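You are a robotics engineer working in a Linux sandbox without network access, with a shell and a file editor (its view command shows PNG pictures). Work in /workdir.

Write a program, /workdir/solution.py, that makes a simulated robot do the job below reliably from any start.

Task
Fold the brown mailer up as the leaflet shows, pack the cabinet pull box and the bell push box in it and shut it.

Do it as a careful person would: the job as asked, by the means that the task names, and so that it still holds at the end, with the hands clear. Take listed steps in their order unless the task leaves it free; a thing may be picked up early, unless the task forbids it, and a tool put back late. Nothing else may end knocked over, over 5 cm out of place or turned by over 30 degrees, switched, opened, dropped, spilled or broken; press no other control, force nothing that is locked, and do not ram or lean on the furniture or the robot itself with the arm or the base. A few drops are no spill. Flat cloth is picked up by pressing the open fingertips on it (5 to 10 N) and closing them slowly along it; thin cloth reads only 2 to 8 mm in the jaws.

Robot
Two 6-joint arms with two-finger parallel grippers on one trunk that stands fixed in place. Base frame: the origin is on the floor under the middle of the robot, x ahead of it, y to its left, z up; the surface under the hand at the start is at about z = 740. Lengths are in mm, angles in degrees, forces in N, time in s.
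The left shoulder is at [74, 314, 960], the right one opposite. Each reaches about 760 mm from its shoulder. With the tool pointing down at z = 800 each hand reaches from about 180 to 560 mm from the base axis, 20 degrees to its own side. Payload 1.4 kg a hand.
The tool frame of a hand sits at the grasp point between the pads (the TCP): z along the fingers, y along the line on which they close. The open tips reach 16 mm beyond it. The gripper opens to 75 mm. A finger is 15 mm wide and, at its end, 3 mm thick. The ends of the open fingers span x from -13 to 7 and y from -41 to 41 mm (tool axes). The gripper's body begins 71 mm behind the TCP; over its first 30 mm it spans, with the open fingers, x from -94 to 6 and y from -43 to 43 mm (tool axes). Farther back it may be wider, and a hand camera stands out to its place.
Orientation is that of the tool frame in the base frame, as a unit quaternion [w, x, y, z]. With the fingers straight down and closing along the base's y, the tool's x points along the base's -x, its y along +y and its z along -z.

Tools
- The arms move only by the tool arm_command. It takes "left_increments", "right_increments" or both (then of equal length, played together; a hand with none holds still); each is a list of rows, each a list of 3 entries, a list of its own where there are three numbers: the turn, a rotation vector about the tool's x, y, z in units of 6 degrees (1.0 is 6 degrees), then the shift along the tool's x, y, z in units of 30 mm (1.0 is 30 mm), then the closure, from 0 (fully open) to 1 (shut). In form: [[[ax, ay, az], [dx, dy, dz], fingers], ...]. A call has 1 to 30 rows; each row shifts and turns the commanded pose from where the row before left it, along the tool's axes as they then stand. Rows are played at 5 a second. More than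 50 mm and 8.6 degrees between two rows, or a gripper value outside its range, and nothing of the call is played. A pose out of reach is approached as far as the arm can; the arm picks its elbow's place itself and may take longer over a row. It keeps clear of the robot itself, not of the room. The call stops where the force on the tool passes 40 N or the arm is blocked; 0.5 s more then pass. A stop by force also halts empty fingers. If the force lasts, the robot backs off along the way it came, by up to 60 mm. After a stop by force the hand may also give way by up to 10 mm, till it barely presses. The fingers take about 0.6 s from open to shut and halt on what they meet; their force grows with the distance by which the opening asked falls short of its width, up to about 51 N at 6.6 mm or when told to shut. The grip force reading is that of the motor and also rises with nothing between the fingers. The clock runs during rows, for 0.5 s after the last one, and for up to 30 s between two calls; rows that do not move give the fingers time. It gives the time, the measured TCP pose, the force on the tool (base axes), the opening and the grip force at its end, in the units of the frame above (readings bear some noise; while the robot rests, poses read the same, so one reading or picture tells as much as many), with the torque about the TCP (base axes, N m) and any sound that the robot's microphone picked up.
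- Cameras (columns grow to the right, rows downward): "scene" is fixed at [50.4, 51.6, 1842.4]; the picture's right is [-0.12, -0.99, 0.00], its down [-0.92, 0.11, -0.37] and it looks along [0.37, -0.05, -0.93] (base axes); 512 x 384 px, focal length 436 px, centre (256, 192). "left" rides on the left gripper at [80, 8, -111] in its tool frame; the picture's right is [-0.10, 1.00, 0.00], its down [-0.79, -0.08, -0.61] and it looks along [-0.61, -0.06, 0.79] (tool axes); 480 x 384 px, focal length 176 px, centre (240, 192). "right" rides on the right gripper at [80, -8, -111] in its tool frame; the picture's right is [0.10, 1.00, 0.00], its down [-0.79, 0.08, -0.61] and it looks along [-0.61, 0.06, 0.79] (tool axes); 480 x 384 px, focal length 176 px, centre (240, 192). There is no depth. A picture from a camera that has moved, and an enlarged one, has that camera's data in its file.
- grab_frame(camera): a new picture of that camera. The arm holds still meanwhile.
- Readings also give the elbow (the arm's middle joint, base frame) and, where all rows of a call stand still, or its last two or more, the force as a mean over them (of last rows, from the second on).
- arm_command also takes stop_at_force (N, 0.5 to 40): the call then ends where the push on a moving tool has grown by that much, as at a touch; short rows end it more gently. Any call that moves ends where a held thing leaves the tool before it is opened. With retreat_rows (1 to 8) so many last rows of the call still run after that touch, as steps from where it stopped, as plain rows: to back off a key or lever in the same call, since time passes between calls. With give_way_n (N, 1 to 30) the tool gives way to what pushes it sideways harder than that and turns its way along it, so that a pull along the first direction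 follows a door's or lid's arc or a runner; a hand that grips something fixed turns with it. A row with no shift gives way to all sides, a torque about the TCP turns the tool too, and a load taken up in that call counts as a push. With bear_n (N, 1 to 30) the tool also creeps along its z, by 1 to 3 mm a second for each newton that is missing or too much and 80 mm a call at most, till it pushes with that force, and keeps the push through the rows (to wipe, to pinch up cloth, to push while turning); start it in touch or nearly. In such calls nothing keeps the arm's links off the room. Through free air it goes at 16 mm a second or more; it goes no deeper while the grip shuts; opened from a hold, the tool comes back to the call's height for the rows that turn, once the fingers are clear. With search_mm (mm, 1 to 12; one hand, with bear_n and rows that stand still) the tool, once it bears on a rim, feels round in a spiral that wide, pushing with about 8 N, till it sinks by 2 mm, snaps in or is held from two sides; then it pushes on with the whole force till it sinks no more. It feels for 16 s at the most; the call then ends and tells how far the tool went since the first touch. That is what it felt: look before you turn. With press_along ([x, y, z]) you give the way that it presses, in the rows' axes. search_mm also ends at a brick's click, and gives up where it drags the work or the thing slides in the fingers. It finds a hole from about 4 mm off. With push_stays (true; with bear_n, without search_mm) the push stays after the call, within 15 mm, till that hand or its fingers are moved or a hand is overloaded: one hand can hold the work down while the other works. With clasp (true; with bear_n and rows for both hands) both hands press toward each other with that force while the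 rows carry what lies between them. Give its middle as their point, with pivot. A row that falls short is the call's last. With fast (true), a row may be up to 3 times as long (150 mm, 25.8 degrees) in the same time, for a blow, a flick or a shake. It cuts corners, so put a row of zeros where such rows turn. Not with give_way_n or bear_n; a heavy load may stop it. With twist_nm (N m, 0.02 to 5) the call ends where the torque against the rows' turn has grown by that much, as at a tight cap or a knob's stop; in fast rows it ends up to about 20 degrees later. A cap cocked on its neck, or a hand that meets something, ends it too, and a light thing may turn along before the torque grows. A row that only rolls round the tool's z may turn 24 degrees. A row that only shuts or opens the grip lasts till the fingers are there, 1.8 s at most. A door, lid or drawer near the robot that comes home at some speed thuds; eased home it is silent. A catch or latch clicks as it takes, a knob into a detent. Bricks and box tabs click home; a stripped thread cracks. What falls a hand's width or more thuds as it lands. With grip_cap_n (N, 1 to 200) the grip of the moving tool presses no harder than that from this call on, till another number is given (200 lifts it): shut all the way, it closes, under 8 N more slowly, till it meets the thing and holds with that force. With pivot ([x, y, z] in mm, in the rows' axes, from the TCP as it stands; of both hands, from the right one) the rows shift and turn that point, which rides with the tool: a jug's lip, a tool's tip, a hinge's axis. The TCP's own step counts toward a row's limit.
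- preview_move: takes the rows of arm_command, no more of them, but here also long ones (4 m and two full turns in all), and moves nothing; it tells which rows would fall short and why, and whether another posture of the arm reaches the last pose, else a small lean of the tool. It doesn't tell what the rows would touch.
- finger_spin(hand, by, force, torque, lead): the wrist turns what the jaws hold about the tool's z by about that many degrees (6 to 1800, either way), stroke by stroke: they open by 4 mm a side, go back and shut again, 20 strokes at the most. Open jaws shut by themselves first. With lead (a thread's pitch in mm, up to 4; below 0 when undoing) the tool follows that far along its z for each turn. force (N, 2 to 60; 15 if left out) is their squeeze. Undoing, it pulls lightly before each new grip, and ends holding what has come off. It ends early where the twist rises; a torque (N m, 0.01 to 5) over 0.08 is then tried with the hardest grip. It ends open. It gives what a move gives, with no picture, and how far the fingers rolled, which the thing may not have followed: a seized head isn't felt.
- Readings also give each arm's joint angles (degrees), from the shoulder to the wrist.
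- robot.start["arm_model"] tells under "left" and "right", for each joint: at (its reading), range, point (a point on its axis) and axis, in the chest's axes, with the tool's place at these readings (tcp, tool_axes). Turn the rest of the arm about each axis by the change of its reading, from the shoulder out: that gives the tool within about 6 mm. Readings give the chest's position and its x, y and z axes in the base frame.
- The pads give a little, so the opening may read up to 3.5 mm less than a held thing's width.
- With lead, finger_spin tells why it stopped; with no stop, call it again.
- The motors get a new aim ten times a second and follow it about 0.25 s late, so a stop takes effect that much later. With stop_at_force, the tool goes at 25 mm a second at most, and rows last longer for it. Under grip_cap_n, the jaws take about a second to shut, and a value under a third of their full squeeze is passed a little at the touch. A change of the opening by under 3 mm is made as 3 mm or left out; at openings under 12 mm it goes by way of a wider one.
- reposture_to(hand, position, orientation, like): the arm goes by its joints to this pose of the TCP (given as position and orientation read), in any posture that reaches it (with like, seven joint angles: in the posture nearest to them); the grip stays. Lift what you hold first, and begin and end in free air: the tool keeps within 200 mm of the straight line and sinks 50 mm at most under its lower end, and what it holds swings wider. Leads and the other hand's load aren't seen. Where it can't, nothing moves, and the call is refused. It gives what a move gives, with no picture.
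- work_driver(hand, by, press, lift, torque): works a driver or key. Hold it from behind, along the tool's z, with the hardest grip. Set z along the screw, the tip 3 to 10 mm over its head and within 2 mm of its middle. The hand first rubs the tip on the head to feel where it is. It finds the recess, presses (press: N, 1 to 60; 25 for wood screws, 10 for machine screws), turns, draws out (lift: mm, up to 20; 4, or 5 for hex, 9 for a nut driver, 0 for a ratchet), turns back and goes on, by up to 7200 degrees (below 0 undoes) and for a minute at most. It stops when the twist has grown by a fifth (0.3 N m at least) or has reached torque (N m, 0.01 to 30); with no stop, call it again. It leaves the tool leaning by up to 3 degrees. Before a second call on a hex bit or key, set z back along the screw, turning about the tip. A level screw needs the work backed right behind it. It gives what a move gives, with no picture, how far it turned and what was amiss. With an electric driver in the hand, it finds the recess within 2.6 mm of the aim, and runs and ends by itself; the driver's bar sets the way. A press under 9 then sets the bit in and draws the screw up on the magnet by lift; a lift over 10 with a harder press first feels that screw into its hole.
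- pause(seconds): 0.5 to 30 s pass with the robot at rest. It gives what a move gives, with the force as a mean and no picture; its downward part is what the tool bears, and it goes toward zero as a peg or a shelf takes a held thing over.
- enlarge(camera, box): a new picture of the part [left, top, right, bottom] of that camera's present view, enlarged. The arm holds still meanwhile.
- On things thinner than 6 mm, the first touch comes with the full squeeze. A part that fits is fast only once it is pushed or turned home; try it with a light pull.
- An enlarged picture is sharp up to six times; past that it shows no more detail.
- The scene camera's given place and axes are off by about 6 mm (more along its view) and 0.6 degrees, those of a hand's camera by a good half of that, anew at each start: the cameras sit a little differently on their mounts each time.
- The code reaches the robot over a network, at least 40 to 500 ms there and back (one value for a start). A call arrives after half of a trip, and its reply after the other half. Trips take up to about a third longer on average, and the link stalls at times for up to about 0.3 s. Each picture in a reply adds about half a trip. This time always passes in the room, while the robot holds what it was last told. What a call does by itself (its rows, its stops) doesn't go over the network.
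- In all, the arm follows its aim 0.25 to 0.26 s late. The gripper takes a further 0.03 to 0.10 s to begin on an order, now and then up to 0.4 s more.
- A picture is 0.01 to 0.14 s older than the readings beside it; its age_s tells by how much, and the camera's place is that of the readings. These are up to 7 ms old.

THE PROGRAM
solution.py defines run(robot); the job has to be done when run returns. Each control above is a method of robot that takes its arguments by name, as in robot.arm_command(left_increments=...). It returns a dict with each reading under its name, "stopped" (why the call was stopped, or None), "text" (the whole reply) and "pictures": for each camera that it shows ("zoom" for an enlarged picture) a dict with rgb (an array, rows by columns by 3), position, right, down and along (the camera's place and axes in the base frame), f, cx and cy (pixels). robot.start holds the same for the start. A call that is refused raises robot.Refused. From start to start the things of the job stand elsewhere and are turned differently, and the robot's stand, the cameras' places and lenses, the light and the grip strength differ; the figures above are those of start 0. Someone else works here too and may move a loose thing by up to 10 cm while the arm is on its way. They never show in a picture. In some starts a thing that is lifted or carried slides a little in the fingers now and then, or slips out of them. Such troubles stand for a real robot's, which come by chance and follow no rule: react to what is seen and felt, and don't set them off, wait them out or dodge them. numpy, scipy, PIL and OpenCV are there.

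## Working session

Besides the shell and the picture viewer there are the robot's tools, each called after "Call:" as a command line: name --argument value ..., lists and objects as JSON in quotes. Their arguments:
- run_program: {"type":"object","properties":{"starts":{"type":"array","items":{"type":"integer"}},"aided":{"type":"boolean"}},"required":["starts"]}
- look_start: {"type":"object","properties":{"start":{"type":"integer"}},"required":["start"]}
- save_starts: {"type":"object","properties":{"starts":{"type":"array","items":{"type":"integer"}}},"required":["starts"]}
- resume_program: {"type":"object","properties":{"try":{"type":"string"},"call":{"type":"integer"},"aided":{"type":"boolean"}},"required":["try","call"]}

Start 0 reads:
t: 0.0
left_position: [221.0, 502.8, 1014.1]
left_orientation: [-0.005, -0.006, 1.0, 0.003]
left_ft_force: [0.1, -0.2, 0.0]
left_wrist_torque: [0.01, 0.02, -0.02]
left_finger_gap: 75.1
left_finger_force: 0.1
left_joint angles: [-44.4, 4.2, 0.0, 92.6, 83.4, 90.7, -43.7]
left_elbow: [88.1, 327.0, 1222.9]
right_position: [269.1, -43.8, 952.0]
right_orientation: [0.003, -0.006, 1.0, 0.001]
right_ft_force: [-0.4, 0.0, -1.1]
right_wrist_torque: [0.02, -0.02, -0.02]
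right_finger_gap: 75.1
right_finger_force: 0.1
right_joint angles: [45.5, 19.3, 0.0, 88.2, 72.1, 90.2, 44.8]
right_elbow: [134.9, -223.0, 1209.0]
chest position: [-0.1, 0.0, 959.9]
chest axes: [[1.0, 0.0, 0.0], [0.0, 1.0, 0.0], [0.0, 0.0, 1.0]]
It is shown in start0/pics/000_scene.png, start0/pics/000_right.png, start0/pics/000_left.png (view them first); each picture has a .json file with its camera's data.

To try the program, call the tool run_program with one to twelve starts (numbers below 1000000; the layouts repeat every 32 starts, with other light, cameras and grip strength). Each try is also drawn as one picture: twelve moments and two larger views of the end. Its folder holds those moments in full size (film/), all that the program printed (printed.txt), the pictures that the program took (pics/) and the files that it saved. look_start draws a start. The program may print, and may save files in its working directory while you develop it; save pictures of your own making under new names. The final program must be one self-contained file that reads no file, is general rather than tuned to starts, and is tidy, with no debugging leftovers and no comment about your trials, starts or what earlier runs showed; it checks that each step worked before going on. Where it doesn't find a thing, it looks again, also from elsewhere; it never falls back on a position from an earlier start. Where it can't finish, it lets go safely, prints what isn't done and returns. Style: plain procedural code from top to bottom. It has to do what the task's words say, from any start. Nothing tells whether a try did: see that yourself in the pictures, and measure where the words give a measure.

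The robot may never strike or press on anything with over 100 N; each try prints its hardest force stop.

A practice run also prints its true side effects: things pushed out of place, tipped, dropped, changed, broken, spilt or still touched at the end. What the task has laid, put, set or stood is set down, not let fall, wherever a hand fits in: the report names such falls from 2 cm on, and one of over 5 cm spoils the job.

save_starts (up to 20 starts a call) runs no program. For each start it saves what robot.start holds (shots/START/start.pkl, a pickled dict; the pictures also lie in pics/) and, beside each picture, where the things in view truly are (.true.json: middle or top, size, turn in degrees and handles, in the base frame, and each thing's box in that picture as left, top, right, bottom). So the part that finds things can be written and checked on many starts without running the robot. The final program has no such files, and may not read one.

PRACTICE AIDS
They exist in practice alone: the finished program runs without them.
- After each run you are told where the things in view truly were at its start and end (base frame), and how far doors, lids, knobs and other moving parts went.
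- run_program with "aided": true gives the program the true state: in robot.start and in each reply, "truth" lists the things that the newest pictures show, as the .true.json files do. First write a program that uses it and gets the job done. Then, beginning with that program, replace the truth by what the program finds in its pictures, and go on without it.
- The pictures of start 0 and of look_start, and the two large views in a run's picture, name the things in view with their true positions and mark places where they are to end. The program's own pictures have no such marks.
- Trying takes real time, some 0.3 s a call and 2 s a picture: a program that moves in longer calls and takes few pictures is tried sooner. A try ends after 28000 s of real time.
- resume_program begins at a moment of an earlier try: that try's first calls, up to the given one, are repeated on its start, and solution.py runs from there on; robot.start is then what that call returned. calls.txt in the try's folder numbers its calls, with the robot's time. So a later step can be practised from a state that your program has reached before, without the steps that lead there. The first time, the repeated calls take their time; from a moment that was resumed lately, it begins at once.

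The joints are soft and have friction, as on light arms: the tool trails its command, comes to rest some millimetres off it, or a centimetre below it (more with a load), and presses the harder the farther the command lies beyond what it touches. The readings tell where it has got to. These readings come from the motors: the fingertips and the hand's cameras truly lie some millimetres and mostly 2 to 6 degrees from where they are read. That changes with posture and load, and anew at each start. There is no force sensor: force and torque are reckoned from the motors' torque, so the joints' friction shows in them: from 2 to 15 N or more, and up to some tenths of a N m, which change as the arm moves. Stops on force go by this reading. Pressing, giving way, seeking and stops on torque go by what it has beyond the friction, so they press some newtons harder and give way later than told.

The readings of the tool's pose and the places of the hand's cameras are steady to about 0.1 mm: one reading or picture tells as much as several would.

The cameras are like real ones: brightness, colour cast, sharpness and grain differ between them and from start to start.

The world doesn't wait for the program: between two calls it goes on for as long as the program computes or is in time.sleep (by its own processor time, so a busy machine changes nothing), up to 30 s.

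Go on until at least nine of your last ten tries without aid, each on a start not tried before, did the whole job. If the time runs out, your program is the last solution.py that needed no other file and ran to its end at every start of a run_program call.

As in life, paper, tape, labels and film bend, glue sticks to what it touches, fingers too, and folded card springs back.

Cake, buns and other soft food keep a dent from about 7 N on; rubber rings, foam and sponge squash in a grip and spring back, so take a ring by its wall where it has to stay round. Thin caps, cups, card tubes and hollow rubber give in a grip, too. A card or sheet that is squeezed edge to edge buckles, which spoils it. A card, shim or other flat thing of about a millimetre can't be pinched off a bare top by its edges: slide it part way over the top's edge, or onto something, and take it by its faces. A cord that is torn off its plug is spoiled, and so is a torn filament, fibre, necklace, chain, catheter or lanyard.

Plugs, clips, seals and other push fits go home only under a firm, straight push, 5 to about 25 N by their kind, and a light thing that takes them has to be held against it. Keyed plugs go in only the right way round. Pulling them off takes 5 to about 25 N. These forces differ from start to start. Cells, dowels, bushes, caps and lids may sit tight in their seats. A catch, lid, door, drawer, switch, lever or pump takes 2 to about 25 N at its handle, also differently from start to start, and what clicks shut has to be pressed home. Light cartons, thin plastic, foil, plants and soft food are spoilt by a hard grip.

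```bash
cd /workdir && ls -laR . | head -50 && cat start0/pics/*.json && nproc && free -g && python3 --version
```

```text
.:
total 16
drwxr-xr-x  4 agent agent 4096 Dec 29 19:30 .
drwxr-xr-x 22 root  root  4096 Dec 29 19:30 ..
drwxr-xr-x  2 agent agent 4096 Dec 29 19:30 pics
drwxr-xr-x  3 agent agent 4096 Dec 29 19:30 start0

./pics:
total 8
drwxr-xr-x 2 agent agent 4096 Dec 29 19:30 .
drwxr-xr-x 4 agent agent 4096 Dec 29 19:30 ..

./start0:
total 12
drwxr-xr-x 3 agent agent 4096 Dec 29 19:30 .
drwxr-xr-x 4 agent agent 4096 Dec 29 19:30 ..
drwxr-xr-x 2 agent agent 4096 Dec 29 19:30 pics

./start0/pics:
total 808
drwxr-xr-x 2 agent agent   4096 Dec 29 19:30 .
drwxr-xr-x 3 agent agent   4096 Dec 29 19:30 ..
-rw-r--r-- 1 agent agent    196 Jan  1  1970 000_left.json
-rw-r--r-- 1 agent agent 267610 Jan  1  1970 000_left.png
-rw-r--r-- 1 agent agent    197 Jan  1  1970 000_right.json
-rw-r--r-- 1 agent agent 271609 Jan  1  1970 000_right.png
-rw-r--r-- 1 agent agent    194 Jan  1  1970 000_scene.json
-rw-r--r-- 1 agent agent 261404 Jan  1  1970 000_scene.png
{"position": [141.0, 508.7, 1126.6], "right": [0.0849, 0.9964, 0.004], "down": [0.7937, -0.0701, 0.6042], "along": [0.6024, -0.0482, -0.7968], "f": 176.2, "cx": 240.0, "cy": 192.0, "age_s": 0.026}{"position": [187.6, -53.7, 1062.0], "right": [-0.1103, 0.9939, -0.0003], "down": [0.7817, 0.0869, 0.6175], "along": [0.6138, 0.0679, -0.7865], "f": 176.2, "cx": 240.0, "cy": 192.0, "age_s": 0.028}{"position": [50.4, 51.6, 1842.4], "right": [-0.123, -0.9924, 0.0], "down": [-0.9214, 0.1142, -0.3714], "along": [0.3686, -0.0457, -0.9285], "f": 436.2, "cx": 256.0, "cy": 192.0, "age_s": 0.076}2
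               total        used        free      shared  buff/cache   available
Mem:               3           0           3           0           0           3
Swap:              0           0           0
Python 3.13.15
```

View /workdir/start0/pics/000_scene.png

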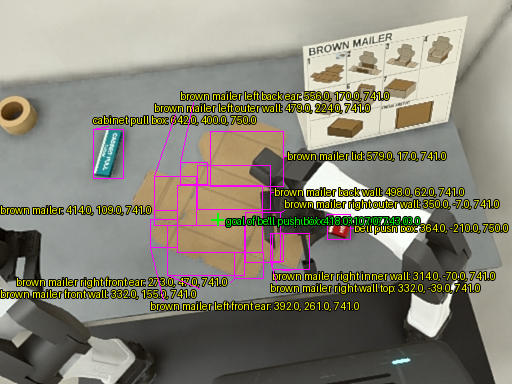

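View /workdir/start0/pics/000_right.png

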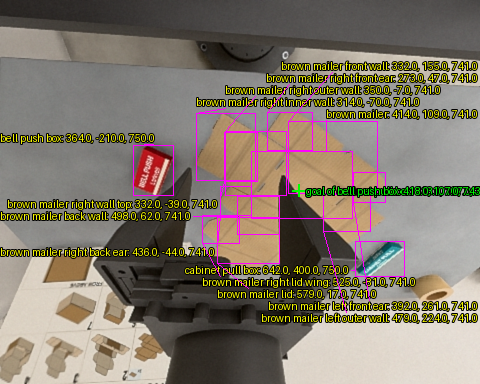

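View /workdir/start0/pics/000_left.png

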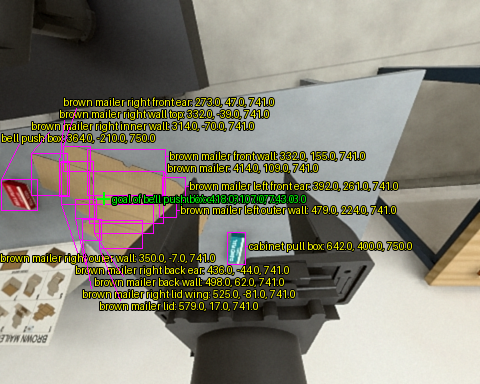

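Call:
save_starts --starts '[0,1,2,3,4,5,6,7,8,9,10,11,12,13,14,15]'

```text
shots/0: start.pkl, pics/000_scene.true.json, pics/000_right.true.json, pics/000_left.true.json
shots/1: start.pkl, pics/000_scene.true.json, pics/000_right.true.json, pics/000_left.true.json
shots/2: start.pkl, pics/000_scene.true.json, pics/000_right.true.json, pics/000_left.true.json
shots/3: start.pkl, pics/000_scene.true.json, pics/000_right.true.json, pics/000_left.true.json
shots/4: start.pkl, pics/000_scene.true.json, pics/000_right.true.json, pics/000_left.true.json
shots/5: start.pkl, pics/000_scene.true.json, pics/000_right.true.json, pics/000_left.true.json
shots/6: start.pkl, pics/000_scene.true.json, pics/000_right.true.json, pics/000_left.true.json
shots/7: start.pkl, pics/000_scene.true.json, pics/000_right.true.json, pics/000_left.true.json
shots/8: start.pkl, pics/000_scene.true.json, pics/000_right.true.json, pics/000_left.true.json
shots/9: start.pkl, pics/000_scene.true.json, pics/000_right.true.json, pics/000_left.true.json
shots/10: start.pkl, pics/000_scene.true.json, pics/000_right.true.json, pics/000_left.true.json
shots/11: start.pkl, pics/000_scene.true.json, pics/000_right.true.json, pics/000_left.true.json
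shots/12: start.pkl, pics/000_scene.true.json, pics/000_right.true.json, pics/000_left.true.json
shots/13: start.pkl, pics/000_scene.true.json, pics/000_right.true.json, pics/000_left.true.json
shots/14: start.pkl, pics/000_scene.true.json, pics/000_right.true.json, pics/000_left.true.json
shots/15: start.pkl, pics/000_scene.true.json, pics/000_right.true.json, pics/000_left.true.json
```

Call:
look_start --start 1

```text
t: 0.0
left_position: [290.4, 424.6, 979.0]
left_orientation: [-0.001, -0.005, 1.0, 0.005]
left_ft_force: [0.4, 0.1, 0.8]
left_wrist_torque: [0.01, 0.0, -0.02]
left_finger_gap: 75.0
left_finger_force: 0.0
left_joint angles: [-24.2, 6.3, 0.0, 98.2, 75.4, 90.6, -23.6]
left_elbow: [105.0, 320.0, 1222.0]
right_position: [232.4, -499.7, 994.6]
right_orientation: [-0.002, 0.005, 1.0, -0.003]
right_ft_force: [0.2, -0.5, -0.4]
right_wrist_torque: [-0.01, 0.01, -0.02]
right_finger_gap: 75.0
right_finger_force: 0.1
right_joint angles: [-42.6, 4.9, 0.0, 96.2, 78.8, 90.4, -42.0]
right_elbow: [91.0, -329.0, 1223.1]
chest position: [-0.2, -0.1, 960.1]
chest axes: [[1.0, -0.0002, 0.0], [0.0002, 1.0, 0.0], [0.0, 0.0, 1.0]]
pictures: runs/002_start1/pics/000_scene.png, runs/002_start1/pics/000_right.png, runs/002_start1/pics/000_left.png
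```

```bash
cd /workdir && cat shots/0/pics/000_scene.true.json; echo; python3 -c "
import pickle
d=pickle.load(open('shots/0/start.pkl','rb'))
for k,v in d.items():
    if k=='pictures':
        for c,p in v.items(): print(c,{a:(b if a!='rgb' else b.shape) for a,b in p.items()})
    else: print(k,repr(v))
"; ls shots/0/pics; pip list 2>/dev/null
```

```text
{"time_s": 0.0, "things": [{"name": "brown mailer", "centre": [414.0, 109.0, 741.0], "size": [196.0, 123.0, 3.0], "yaw": -119.0, "tilt": 0, "foot_top_z": [740.0, 743.0], "box": [177, 185, 262, 252]}, {"name": "cabinet pull box", "centre": [642.0, 400.0, 750.0], "size": [140.0, 45.0, 21.0], "yaw": 165.0, "tilt": 0, "foot_top_z": [740.0, 761.0], "box": [93, 129, 123, 178]}, {"name": "brown mailer inside", "top": [418.0, 107.0, 743.0], "size": [152.0, 96.0], "yaw": -119.0}, {"name": "bell push box", "centre": [364.0, -210.0, 750.0], "size": [90.0, 50.0, 20.0], "yaw": 153.0, "tilt": 0, "foot_top_z": [740.0, 760.0], "box": [327, 214, 350, 239]}, {"name": "brown mailer right inner wall", "centre": [314.0, -70.0, 741.0], "handles": [[302.0, -92.0, 741.0]], "moves": "turns", "axis": [-0.87, 0.49, 0.0], "pivot": [330.0, -42.0, 741.0], "now": 0.0, "shut_open": [90.0, 0.0], "box": [272, 233, 309, 269]}, {"name": "brown mailer right wall top", "centre": [332.0, -39.0, 741.0], "moves": "turns", "axis": [-0.87, 0.49, 0.0], "pivot": [334.0, -36.0, 741.0], "now": 0.0, "shut_open": [90.0, 0.0], "box": [270, 233, 283, 261]}, {"name": "brown mailer right outer wall", "centre": [350.0, -7.0, 741.0], "moves": "turns", "axis": [-0.87, 0.49, 0.0], "pivot": [366.0, 23.0, 741.0], "now": 0.0, "shut_open": [90.0, 0.0], "box": [245, 212, 280, 262]}, {"name": "brown mailer right front ear", "centre": [273.0, 47.0, 741.0], "handles": [[266.0, 26.0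, 741.0]], "moves": "turns", "axis": [-0.87, 0.49, 0.0], "pivot": [285.0, 73.0, 741.0], "now": -0.0, "shut_open": [90.0, 0.0], "box": [234, 252, 263, 278]}, {"name": "brown mailer right back ear", "centre": [436.0, -44.0, 741.0], "handles": [[422.0, -61.0, 741.0]], "moves": "turns", "axis": [-0.87, 0.49, 0.0], "pivot": [452.0, -21.0, 741.0], "now": 0.0, "shut_open": [90.0, 0.0]}, {"name": "brown mailer front wall", "centre": [332.0, 155.0, 741.0], "moves": "turns", "axis": [0.49, 0.87, 0.0], "pivot": [361.0, 139.0, 741.0], "now": 0.0, "shut_open": [90.0, 0.0], "box": [167, 225, 244, 275]}, {"name": "brown mailer back wall", "centre": [498.0, 62.0, 741.0], "moves": "turns", "axis": [-0.49, -0.87, 0.0], "pivot": [468.0, 79.0, 741.0], "now": -0.0, "shut_open": [90.0, 0.0], "box": [197, 165, 270, 209]}, {"name": "brown mailer right lid wing", "centre": [525.0, -81.0, 741.0], "handles": [[524.0, -109.0, 741.0]], "moves": "turns", "axis": [-0.87, 0.49, 0.0], "pivot": [535.0, -58.0, 741.0], "now": 0.0, "shut_open": [90.0, 0.0]}, {"name": "brown mailer lid", "centre": [579.0, 17.0, 741.0], "moves": "turns", "axis": [-0.49, -0.87, 0.0], "pivot": [527.0, 46.0, 741.0], "now": -0.0, "shut_open": [90.0, 0.0], "box": [210, 131, 283, 186]}, {"name": "brown mailer left front ear", "centre": [392.0, 261.0, 741.0], "handles": [[407.0, 279.0, 741.0]], "moves": "turns", "axis": [0.87, -0.49, 0.0], "pivot": [377.0, 238.0, 741.0], "now": -0.0, "shut_open": [90.0, 0.0], "box": [150, 219, 177, 247]}, {"name": "brown mailer left outer wall", "centre": [479.0, 224.0, 741.0], "moves": "turns", "axis": [0.87, -0.49, 0.0], "pivot": [462.0, 194.0, 741.0], "now": 0.0, "shut_open": [90.0, 0.0], "box": [154, 176, 196, 225]}, {"name": "brown mailer left back ear", "centre": [556.0, 170.0, 741.0], "handles":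 [[563.0, 191.0, 741.0]], "moves": "turns", "axis": [0.87, -0.49, 0.0], "pivot": [544.0, 145.0, 741.0], "now": 0.0, "shut_open": [90.0, 0.0], "box": [180, 162, 207, 184]}]}
stopped None
text 't: 0.0\nleft_position: [221.0, 502.8, 1014.1]\nleft_orientation: [-0.005, -0.006, 1.0, 0.003]\nleft_ft_force: [0.1, -0.2, 0.0]\nleft_wrist_torque: [0.01, 0.02, -0.02]\nleft_finger_gap: 75.1\nleft_finger_force: 0.1\nleft_joint angles: [-44.4, 4.2, 0.0, 92.6, 83.4, 90.7, -43.7]\nleft_elbow: [88.1, 327.0, 1222.9]\nright_position: [269.1, -43.8, 952.0]\nright_orientation: [0.003, -0.006, 1.0, 0.001]\nright_ft_force: [-0.4, 0.0, -1.1]\nright_wrist_torque: [0.02, -0.02, -0.02]\nright_finger_gap: 75.1\nright_finger_force: 0.1\nright_joint angles: [45.5, 19.3, 0.0, 88.2, 72.1, 90.2, 44.8]\nright_elbow: [134.9, -223.0, 1209.0]\nchest position: [-0.1, 0.0, 959.9]\nchest axes: [[1.0, 0.0, 0.0], [0.0, 1.0, 0.0], [0.0, 0.0, 1.0]]'
t 0.0
left_position [221.0, 502.8, 1014.1]
left_orientation [-0.005, -0.006, 1.0, 0.003]
left_ft_force [0.1, -0.2, 0.0]
left_wrist_torque [0.01, 0.02, -0.02]
left_finger_gap 75.1
left_finger_force 0.1
left_joint angles [-44.4, 4.2, 0.0, 92.6, 83.4, 90.7, -43.7]
left_elbow [88.1, 327.0, 1222.9]
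right_position [269.1, -43.8, 952.0]
right_orientation [0.003, -0.006, 1.0, 0.001]
right_ft_force [-0.4, 0.0, -1.1]
right_wrist_torque [0.02, -0.02, -0.02]
right_finger_gap 75.1
right_finger_force 0.1
right_joint angles [45.5, 19.3, 0.0, 88.2, 72.1, 90.2, 44.8]
right_elbow [134.9, -223.0, 1209.0]
chest position [-0.1, 0.0, 959.9]
chest axes [[1.0, 0.0, 0.0], [0.0, 1.0, 0.0], [0.0, 0.0, 1.0]]
scene {'position': array([  50.4,   51.6, 1842.4]), 'right': array([-0.123 , -0.9924,  0.    ]), 'down': array([-0.9214,  0.1142, -0.3714]), 'along': array([ 0.3686, -0.0457, -0.9285]), 'f': 436.2, 'cx': 256.0, 'cy': 192.0, 'age_s': 0.076, 'rgb': (384, 512, 3)}
right {'position': array([ 187.6,  -53.7, 1062. ]), 'right': array([-1.103e-01,  9.939e-01, -3.000e-04]), 'down': array([0.7817, 0.0869, 0.6175]), 'along': array([ 0.6138,  0.0679, -0.7865]), 'f': 176.2, 'cx': 240.0, 'cy': 192.0, 'age_s': 0.028, 'rgb': (384, 480, 3)}
left {'position': array([ 141. ,  508.7, 1126.6]), 'right': array([0.0849, 0.9964, 0.004 ]), 'down': array([ 0.7937, -0.0701,  0.6042]), 'along': array([ 0.6024, -0.0482, -0.7968]), 'f': 176.2, 'cx': 240.0, 'cy': 192.0, 'age_s': 0.026, 'rgb': (384, 480, 3)}
arm_model {'left': {'at': [-44.39, 4.17, 0.0, 92.61, 83.38, 90.66, -43.71], 'range': [[-148.0, 173.0], [-88.0, 118.0], [0.0, 0.0], [2.0, 175.0], [-88.0, 88.0], [2.0, 178.0], [-118.0, 118.0]], 'point': [[60.0, 300.0, -40.9], [74.3, 314.0, 0.0], [74.3, 314.0, 0.0], [88.0, 327.4, 263.3], [267.0, 502.5, 293.9], [295.0, 530.0, 219.8], [266.4, 502.6, 184.7]], 'axis': [[0.0, 0.0, -1.0], [-0.6995, 0.7147, 0.0], [0.0, 0.0, 0.0], [-0.6995, 0.7147, 0.0], [-0.6995, 0.7147, 0.0], [0.7146, 0.6995, -0.0028], [0.0101, -0.0063, 0.9999]], 'slides': [False, False, False, False, False, False, False], 'tcp': [221.1, 502.9, 54.1], 'tool_axes':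 [[-0.9999, -0.0119, 0.01], [-0.0118, 0.9999, 0.0064], [-0.0101, 0.0063, -0.9999]]}, 'right': {'at': [45.5, 19.34, 0.0, 88.2, 72.11, 90.18, 44.81], 'range': [[-148.0, 173.0], [-88.0, 118.0], [0.0, 0.0], [2.0, 175.0], [-88.0, 88.0], [2.0, 178.0], [-118.0, 118.0]], 'point': [[60.0, -300.0, -40.9], [74.0, -285.7, 0.0], [74.0, -285.7, 0.0], [135.3, -223.4, 249.1], [311.7, -43.8, 232.5], [339.7, -15.4, 158.7], [312.3, -43.4, 123.2]], 'axis': [[0.0, 0.0, 1.0], [-0.7133, 0.7009, 0.0], [0.0, 0.0, 0.0], [-0.7133, 0.7009, 0.0], [-0.7133, 0.7009, 0.0], [-0.7009, -0.7132, -0.0062], [0.0065, 0.0023, -1.0]], 'slides': [False, False, False, False, False, False, False], 'tcp': [269.1, -43.7, -8.1], 'tool_axes': [[-0.9999, -0.012, -0.0066], [-0.012, 0.9999, 0.0022], [0.0065, 0.0023, -1.0]]}}
000_left.json
000_left.png
000_left.true.json
000_right.json
000_right.png
000_right.true.json
000_scene.json
000_scene.png
000_scene.true.json
```

```bash
cd /workdir && python3 -c "
import pickle,numpy as np
from PIL import Image
ims=[pickle.load(open(f'shots/{i}/start.pkl','rb'))['pictures']['scene']['rgb'] for i in range(16)]
for k in range(2):
    a=ims[8*k:8*k+8]+[np.zeros_like(ims[0])]
    Image.fromarray(np.vstack([np.hstack(a[3*r:3*r+3]) for r in range(3)])).save(f'pics/sheet{k}.png')
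"
```

```text
(no output)
```

View /workdir/pics/sheet0.png

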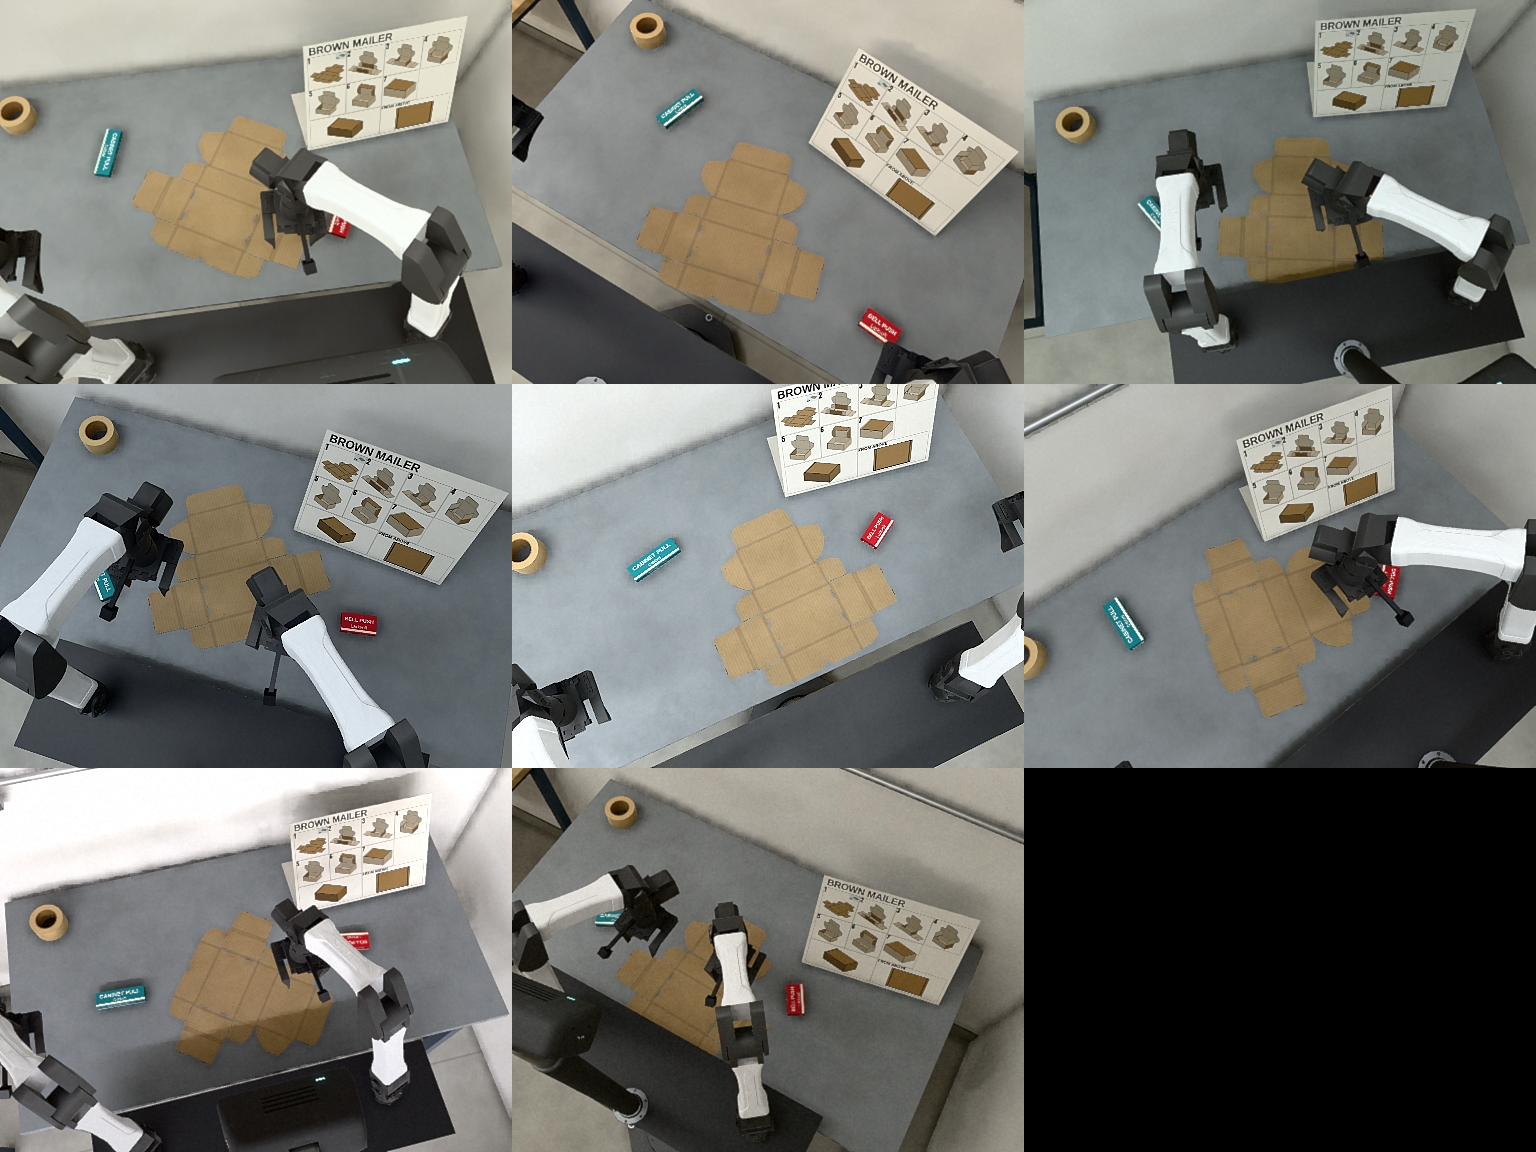

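View /workdir/pics/sheet1.png

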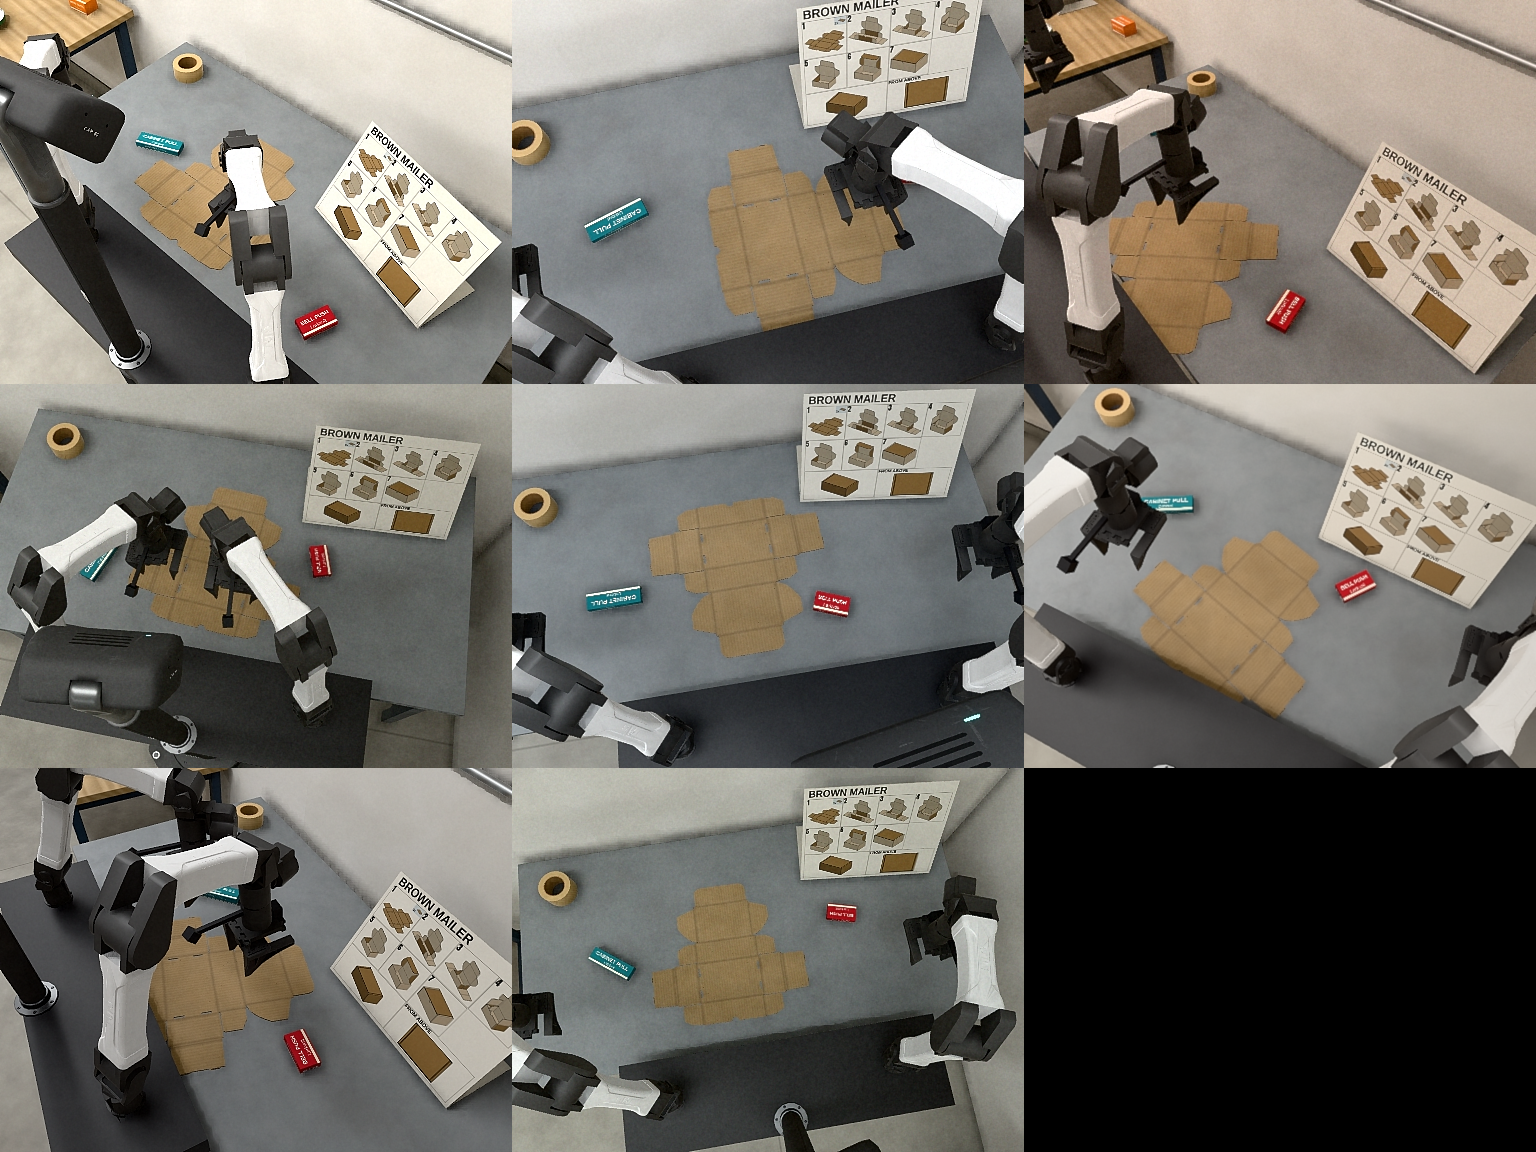

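Call:
save_starts --starts '[16,17,18,19,20,21,22,23,24,25,26,27,28,29,30,31]'

```text
shots/16: start.pkl, pics/000_scene.true.json, pics/000_right.true.json, pics/000_left.true.json
shots/17: start.pkl, pics/000_scene.true.json, pics/000_right.true.json, pics/000_left.true.json
shots/18: start.pkl, pics/000_scene.true.json, pics/000_right.true.json, pics/000_left.true.json
shots/19: start.pkl, pics/000_scene.true.json, pics/000_right.true.json, pics/000_left.true.json
shots/20: start.pkl, pics/000_scene.true.json, pics/000_right.true.json, pics/000_left.true.json
shots/21: start.pkl, pics/000_scene.true.json, pics/000_right.true.json, pics/000_left.true.json
shots/22: start.pkl, pics/000_scene.true.json, pics/000_right.true.json, pics/000_left.true.json
shots/23: start.pkl, pics/000_scene.true.json, pics/000_right.true.json, pics/000_left.true.json
shots/24: start.pkl, pics/000_scene.true.json, pics/000_right.true.json, pics/000_left.true.json
shots/25: start.pkl, pics/000_scene.true.json, pics/000_right.true.json, pics/000_left.true.json
shots/26: start.pkl, pics/000_scene.true.json, pics/000_right.true.json, pics/000_left.true.json
shots/27: start.pkl, pics/000_scene.true.json, pics/000_right.true.json, pics/000_left.true.json
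shots/28: start.pkl, pics/000_scene.true.json, pics/000_right.true.json, pics/000_left.true.json
shots/29: start.pkl, pics/000_scene.true.json, pics/000_right.true.json, pics/000_left.true.json
shots/30: start.pkl, pics/000_scene.true.json, pics/000_right.true.json, pics/000_left.true.json
shots/31: start.pkl, pics/000_scene.true.json, pics/000_right.true.json, pics/000_left.true.json
```

```bash
cd /workdir && cat > solution.py <<'EOF'
import numpy as np
def run(robot):
    print(robot.start.keys())
    print([m for m in dir(robot) if not m.startswith('_')])
    for box in ([280,10,480,160],[285,30,365,90],[335,25,415,85],[385,20,465,80],[285,60,365,120],[345,55,425,115],[285,95,445,160]):
        r=robot.enlarge(camera='scene',box=box)
        print(r['text'], {k:(v if k!='rgb' else v.shape) for k,v in r['pictures']['zoom'].items()})
    for box in ([130,100,330,260],[130,160,230,260],[210,160,310,260],[160,105,280,190]):
        r=robot.enlarge(camera='scene',box=box)
        print(r['text'], {k:(v if k!='rgb' else v.shape) for k,v in r['pictures']['zoom'].items()})
    for t in robot.start['truth']: print(t)
EOF
```

```text
(no output)
```

Call:
run_program --starts '[15]' --aided true

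```text
start 15: the program ran to its end; ended at 4 s after 11 calls; force stops 0; side effects: none; picture: runs/004_start15/film.png
truly, at the start (base frame, mm): brown mailer middle [367.0, 112.0, 741.0], turned -91.0 degrees; cabinet pull box middle [473.0, 466.0, 750.0], turned -127.0 degrees; brown mailer inside top [371.0, 112.0, 743.0], turned -91.0 degrees; bell push box middle [520.0, -268.0, 750.0], turned 74.0 degrees; brown mailer left inner wall middle [371.0, 317.0, 741.0], turned to 0.0 degrees (shut 90.0, open 0.0); brown mailer left wall top middle [370.0, 281.0, 741.0], turned to 0.0 degrees (shut 90.0, open 0.0); brown mailer right inner wall middle [363.0, -93.0, 741.0], turned to 0.0 degrees (shut 90.0, open 0.0); brown mailer left front ear middle [276.0, 236.0, 741.0], turned to -0.0 degrees (shut 90.0, open 0.0); brown mailer left outer wall middle [370.0, 244.0, 741.0], turned to 0.0 degrees (shut 90.0, open 0.0); brown mailer right wall top middle [364.0, -57.0, 741.0], turned to 0.0 degrees (shut 90.0, open 0.0); brown mailer left back ear middle [463.0, 232.0, 741.0], turned to 0.0 degrees (shut 90.0, open 0.0); leaflet middle [726.0, -380.0, 873.0], turned -96.0 degrees
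truly, at the end (base frame, mm): brown mailer middle [367.0, 112.0, 741.0], turned -91.0 degrees; cabinet pull box middle [473.0, 466.0, 750.0], turned -127.0 degrees; brown mailer inside top [371.0, 112.0, 743.0], turned -91.0 degrees; bell push box middle [520.0, -268.0, 750.0], turned 74.0 degrees; brown mailer left inner wall middle [371.0, 317.0, 741.0], turned to 0.0 degrees (shut 90.0, open 0.0); brown mailer left wall top middle [370.0, 281.0, 741.0], turned to 0.0 degrees (shut 90.0, open 0.0); brown mailer right inner wall middle [363.0, -93.0, 741.0], turned to 0.0 degrees (shut 90.0, open 0.0); brown mailer left front ear middle [276.0, 236.0, 741.0], turned to -0.0 degrees (shut 90.0, open 0.0); brown mailer left outer wall middle [370.0, 244.0, 741.0], turned to 0.0 degrees (shut 90.0, open 0.0); brown mailer right wall top middle [364.0, -57.0, 741.0], turned to 0.0 degrees (shut 90.0, open 0.0); brown mailer left back ear middle [463.0, 232.0, 741.0], turned to 0.0 degrees (shut 90.0, open 0.0); leaflet middle [726.0, -380.0, 873.0], turned -96.0 degrees
truly, parts that move: brown mailer left inner wall turns from 90 (shut) to 0 (open) degrees: 0 at the start, 0 to 0 on the way, 0 at the end; brown mailer left wall top turns from 90 (shut) to 0 (open) degrees: 0 at the start, 0 to 0 on the way, 0 at the end; brown mailer right inner wall turns from 90 (shut) to 0 (open) degrees: 0 at the start, 0 to 0 on the way, 0 at the end; brown mailer left front ear turns from 90 (shut) to 0 (open) degrees: -0 at the start, -0 to -0 on the way, -0 at the end; brown mailer left outer wall turns from 90 (shut) to 0 (open) degrees: 0 at the start, 0 to 0 on the way, 0 at the end; brown mailer right wall top turns from 90 (shut) to 0 (open) degrees: 0 at the start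, 0 to 0 on the way, 0 at the end; brown mailer left back ear turns from 90 (shut) to 0 (open) degrees: 0 at the start, 0 to 0 on the way, 0 at the end
x': 240.6, 'cy': 122.9, 'age_s': 0.099, 'rgb': (384, 512, 3)}
4.27 times; it has an f, cx and cy of its own {'position': array([ 168.5,   28.7, 1939. ]), 'right': array([-0.1525, -0.9883,  0.    ]), 'down': array([-0.9687,  0.1494, -0.1982]), 'along': array([ 0.1959, -0.0302, -0.9802]), 'f': 1675.1, 'cx': 409.6, 'cy': 381.9, 'age_s': 0.124, 'rgb': (384, 512, 3)}
{'name': 'brown mailer', 'centre': [367.0, 112.0, 741.0], 'size': [196.0, 123.0, 3.0], 'yaw': -91.0, 'tilt': 0, 'foot_top_z': [740.0, 743.0]}
{'name': 'cabinet pull box', 'centre': [473.0, 466.0, 750.0], 'size': [140.0, 45.0, 21.0], 'yaw': -127.0, 'tilt': 0, 'foot_top_z': [740.0, 761.0]}
{'name': 'brown mailer inside', 'top': [371.0, 112.0, 743.0], 'size': [152.0, 96.0], 'yaw': -91.0}
{'name': 'bell push box', 'centre': [520.0, -268.0, 750.0], 'size': [90.0, 50.0, 20.0], 'yaw': 74.0, 'tilt': 0, 'foot_top_z': [740.0, 760.0]}
{'name': 'brown mailer left inner wall', 'centre': [371.0, 317.0, 741.0], 'handles': [[372.0, 342.0, 741.0]], 'moves': 'turns', 'axis': [1.0, -0.02, 0.0], 'pivot': [371.0, 284.0, 741.0], 'now': 0.0, 'shut_open': [90.0, 0.0]}
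{'name': 'brown mailer left wall top', 'centre': [370.0, 281.0, 741.0], 'moves': 'turns', 'axis': [1.0, -0.02, 0.0], 'pivot': [370.0, 277.0, 741.0], 'now': 0.0, 'shut_open': [90.0, 0.0]}
{'name': 'brown mailer right inner wall', 'centre': [363.0, -93.0, 741.0], 'handles': [[363.0, -119.0, 741.0]], 'moves': 'turns', 'axis': [-1.0, 0.02, 0.0], 'pivot': [364.0, -60.0, 741.0], 'now': 0.0, 'shut_open': [90.0, 0.0]}
{'name': 'brown mailer left front ear', 'centre': [276.0, 236.0, 741.0], 'handles': [[280.0, 258.0, 741.0]], 'moves': 'turns', 'axis': [1.0, -0.02, 0.0], 'pivot': [273.0, 208.0, 741.0], 'now': -0.0, 'shut_open': [90.0, 0.0]}
{'name': 'brown mailer left outer wall', 'centre': [370.0, 244.0, 741.0], 'moves': 'turns', 'axis': [1.0, -0.02, 0.0], 'pivot': [369.0, 210.0, 741.0], 'now': 0.0, 'shut_open': [90.0, 0.0]}
{'name': 'brown mailer right wall top', 'centre': [364.0, -57.0, 741.0], 'moves': 'turns', 'axis': [-1.0, 0.02, 0.0], 'pivot': [364.0, -54.0, 741.0], 'now': 0.0, 'shut_open': [90.0, 0.0]}
{'name': 'brown mailer left back ear', 'centre': [463.0, 232.0, 741.0], 'handles': [[460.0, 254.0, 741.0]], 'moves': 'turns', 'axis': [1.0, -0.02, 0.0], 'pivot': [465.0, 205.0, 741.0], 'now': 0.0, 'shut_open': [90.0, 0.0]}
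{'name': 'leaflet', 'centre': [726.0, -380.0, 873.0], 'size': [420.0, 193.0, 265.0], 'yaw': -96.0, 'tilt': 0, 'foot_top_z': [740.0, 1005.0]}
```

```bash
cd /workdir && ls -R runs/004_start15 && head -c 2500 runs/004_start15/printed.txt && cat runs/004_start15/calls.txt
```

```text
runs/004_start15:
calls.txt
film
film.png
pics
printed.txt
solution.py

runs/004_start15/film:
00_0s.png
01_0s.png
02_0s.png
03_0s.png
04_0s.png
05_0s.png
06_4s.png
07_4s.png
08_4s.png
09_4s.png
10_4s.png
11_4s.png

runs/004_start15/pics:
000_left.json
000_left.png
000_right.json
000_right.png
000_scene.json
000_scene.png
001_zoom.json
001_zoom.png
002_zoom.json
002_zoom.png
003_zoom.json
003_zoom.png
004_zoom.json
004_zoom.png
005_zoom.json
005_zoom.png
006_zoom.json
006_zoom.png
007_zoom.json
007_zoom.png
008_zoom.json
008_zoom.png
009_zoom.json
009_zoom.png
010_zoom.json
010_zoom.png
011_zoom.json
011_zoom.png
dict_keys(['stopped', 'text', 't', 'left_position', 'left_orientation', 'left_ft_force', 'left_wrist_torque', 'left_finger_gap', 'left_finger_force', 'left_joint angles', 'left_elbow', 'right_position', 'right_orientation', 'right_ft_force', 'right_wrist_torque', 'right_finger_gap', 'right_finger_force', 'right_joint angles', 'right_elbow', 'chest position', 'chest axes', 'truth', 'pictures', 'arm_model'])
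['Refused', 'start']
2.56 times; it has an f, cx and cy of its own {'position': array([ 168.5,   28.7, 1939. ]), 'right': array([-0.1525, -0.9883,  0.    ]), 'down': array([-0.9687,  0.1494, -0.1982]), 'along': array([ 0.1959, -0.0302, -0.9802]), 'f': 1005.1, 'cx': -61.4, 'cy': 465.9, 'age_s': 0.06, 'rgb': (384, 512, 3)}
6.40 times; it has an f, cx and cy of its own {'position': array([ 168.5,   28.7, 1939. ]), 'right': array([-0.1525, -0.9883,  0.    ]), 'down': array([-0.9687,  0.1494, -0.1982]), 'along': array([ 0.1959, -0.0302, -0.9802]), 'f': 2512.7, 'cx': -185.6, 'cy': 1036.8, 'age_s': 0.078, 'rgb': (384, 512, 3)}
6.40 times; it has an f, cx and cy of its own {'position': array([ 168.5,   28.7, 1939. ]), 'right': array([-0.1525, -0.9883,  0.    ]), 'down': array([-0.9687,  0.1494, -0.1982]), 'along': array([ 0.1959, -0.0302, -0.9802]), 'f': 2512.7, 'cx': -505.6, 'cy': 1068.8, 'age_s': 0.076, 'rgb': (384, 512, 3)}
6.40 times; it has an f, cx and cy of its own {'position': array([ 168.5,   28.7, 1939. ]), 'right': array([-0.1525, -0.9883,  0.    ]), 'down': array([-0.9687,  0.1494, -0.1982]), 'along': array([ 0.1959, -0.0302, -0.9802]), 'f': 2512.7, 'cx': -825.6, 'cy': 1100.8, 'age_s': 0.104, 'rgb': (384, 512, 3)}
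6.40 times; it has an f, cx and cy of its own {'position': array([ 168.5,   28.7, 1939. ]), 'right': array([-0.1525, -0.9883,  0.    ]), 'down': array([-0.9687,  0.1494, -0.1982]), 'along': array([ 0.1959, -0.0302, -0.9802]), 'f': 2512.7, 'cx': -185.6, 'cy': 844.8, 'age_s': 0.122, 'rgb': (384, 512, 3)}
6.40 times; it has an f, cx and cy of its own {'position': array([ 168.5,   28.7, 1939. ]), 'right': array([-0.1525, -0.9883,  0.    ]), 'down': array([-0.9687,  0.1494, -0.1982]), 'along': array([ 0.1959, -0.0302, -0.9802]), 'f': 2512.7, 'cx': -569.6, 'cy': 876.8, 'age_s': 0.1, 'rgb': (384, 512, 3)}
3.20 times; it has an f, cx and cy of its own {'position': array([ 168.5,   28.7, 1939. ]), 'right': array([-0.1525, -0.9883,  0.    ]), 'down': array([-0.9687,  0.1494, -0.1982]), 'along': array([ 0.1959, -0.0302, -0.9802]), 'f': 1256.4, 'cx': -1 0.1 s enlarge
2 0.5 s enlarge
3 0.8 s enlarge
4 1.2 s enlarge
5 1.5 s enlarge
6 1.9 s enlarge
7 2.2 s enlarge
8 2.6 s enlarge
9 3.0 s enlarge
10 3.3 s enlarge
11 3.8 s enlarge
```

View /workdir/runs/004_start15/film.png

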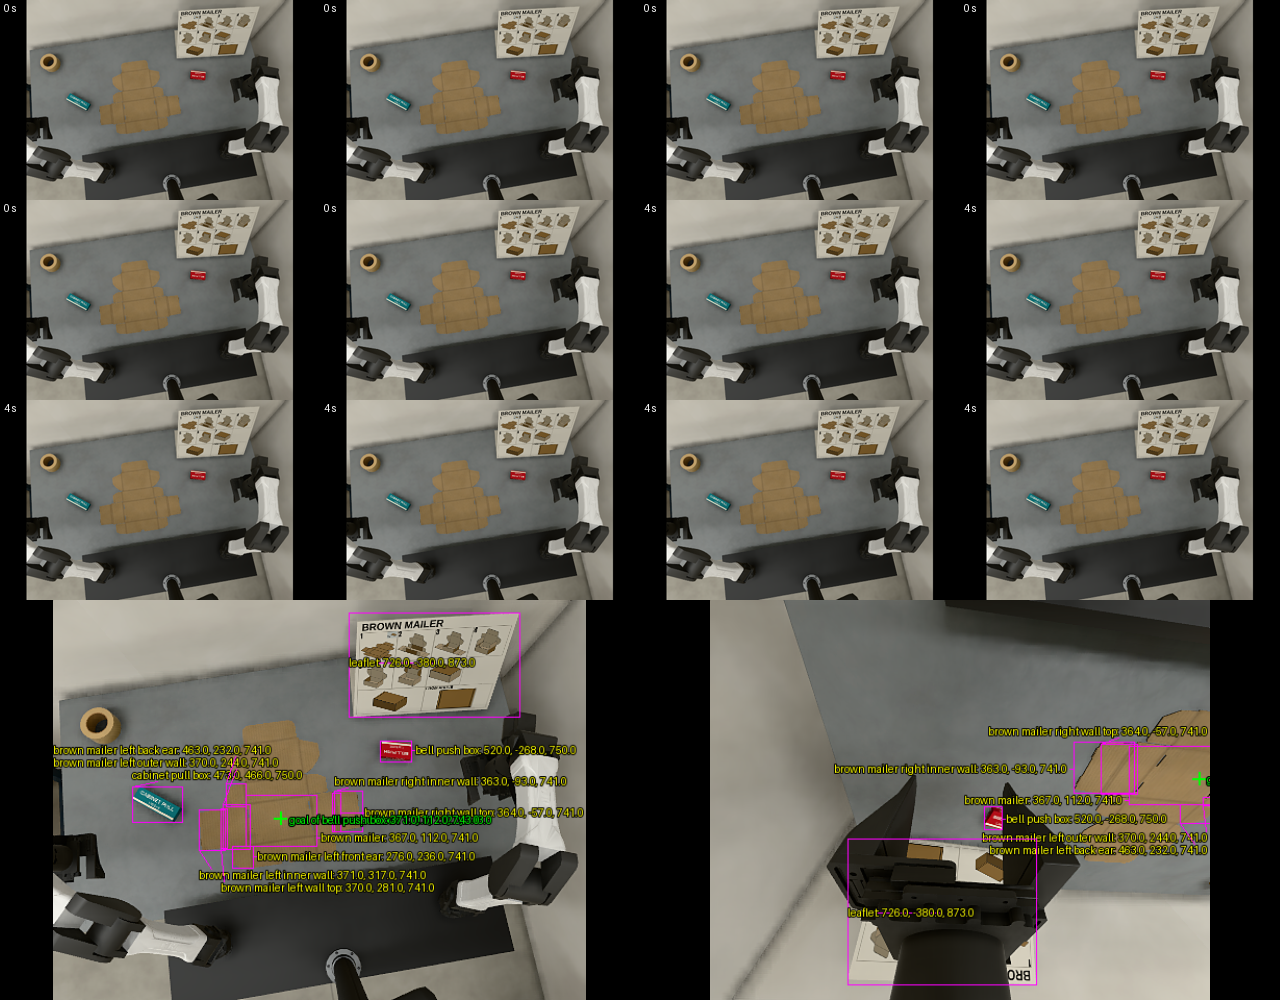

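```bash
cd /workdir && python3 -c "
import numpy as np
from PIL import Image
def sheet(ids,name,c):
    a=[np.array(Image.open(f'runs/004_start15/pics/{i:03d}_zoom.png').convert('RGB')) for i in ids]
    Image.fromarray(np.vstack([np.hstack(a[c*r:c*r+c]) for r in range(len(a)//c)])).save(name)
sheet([2,3,4,5,6,7],'pics/leaf.png',3)
sheet([8,9,10,11],'pics/blank.png',2)
"
```

```text
(no output)
```

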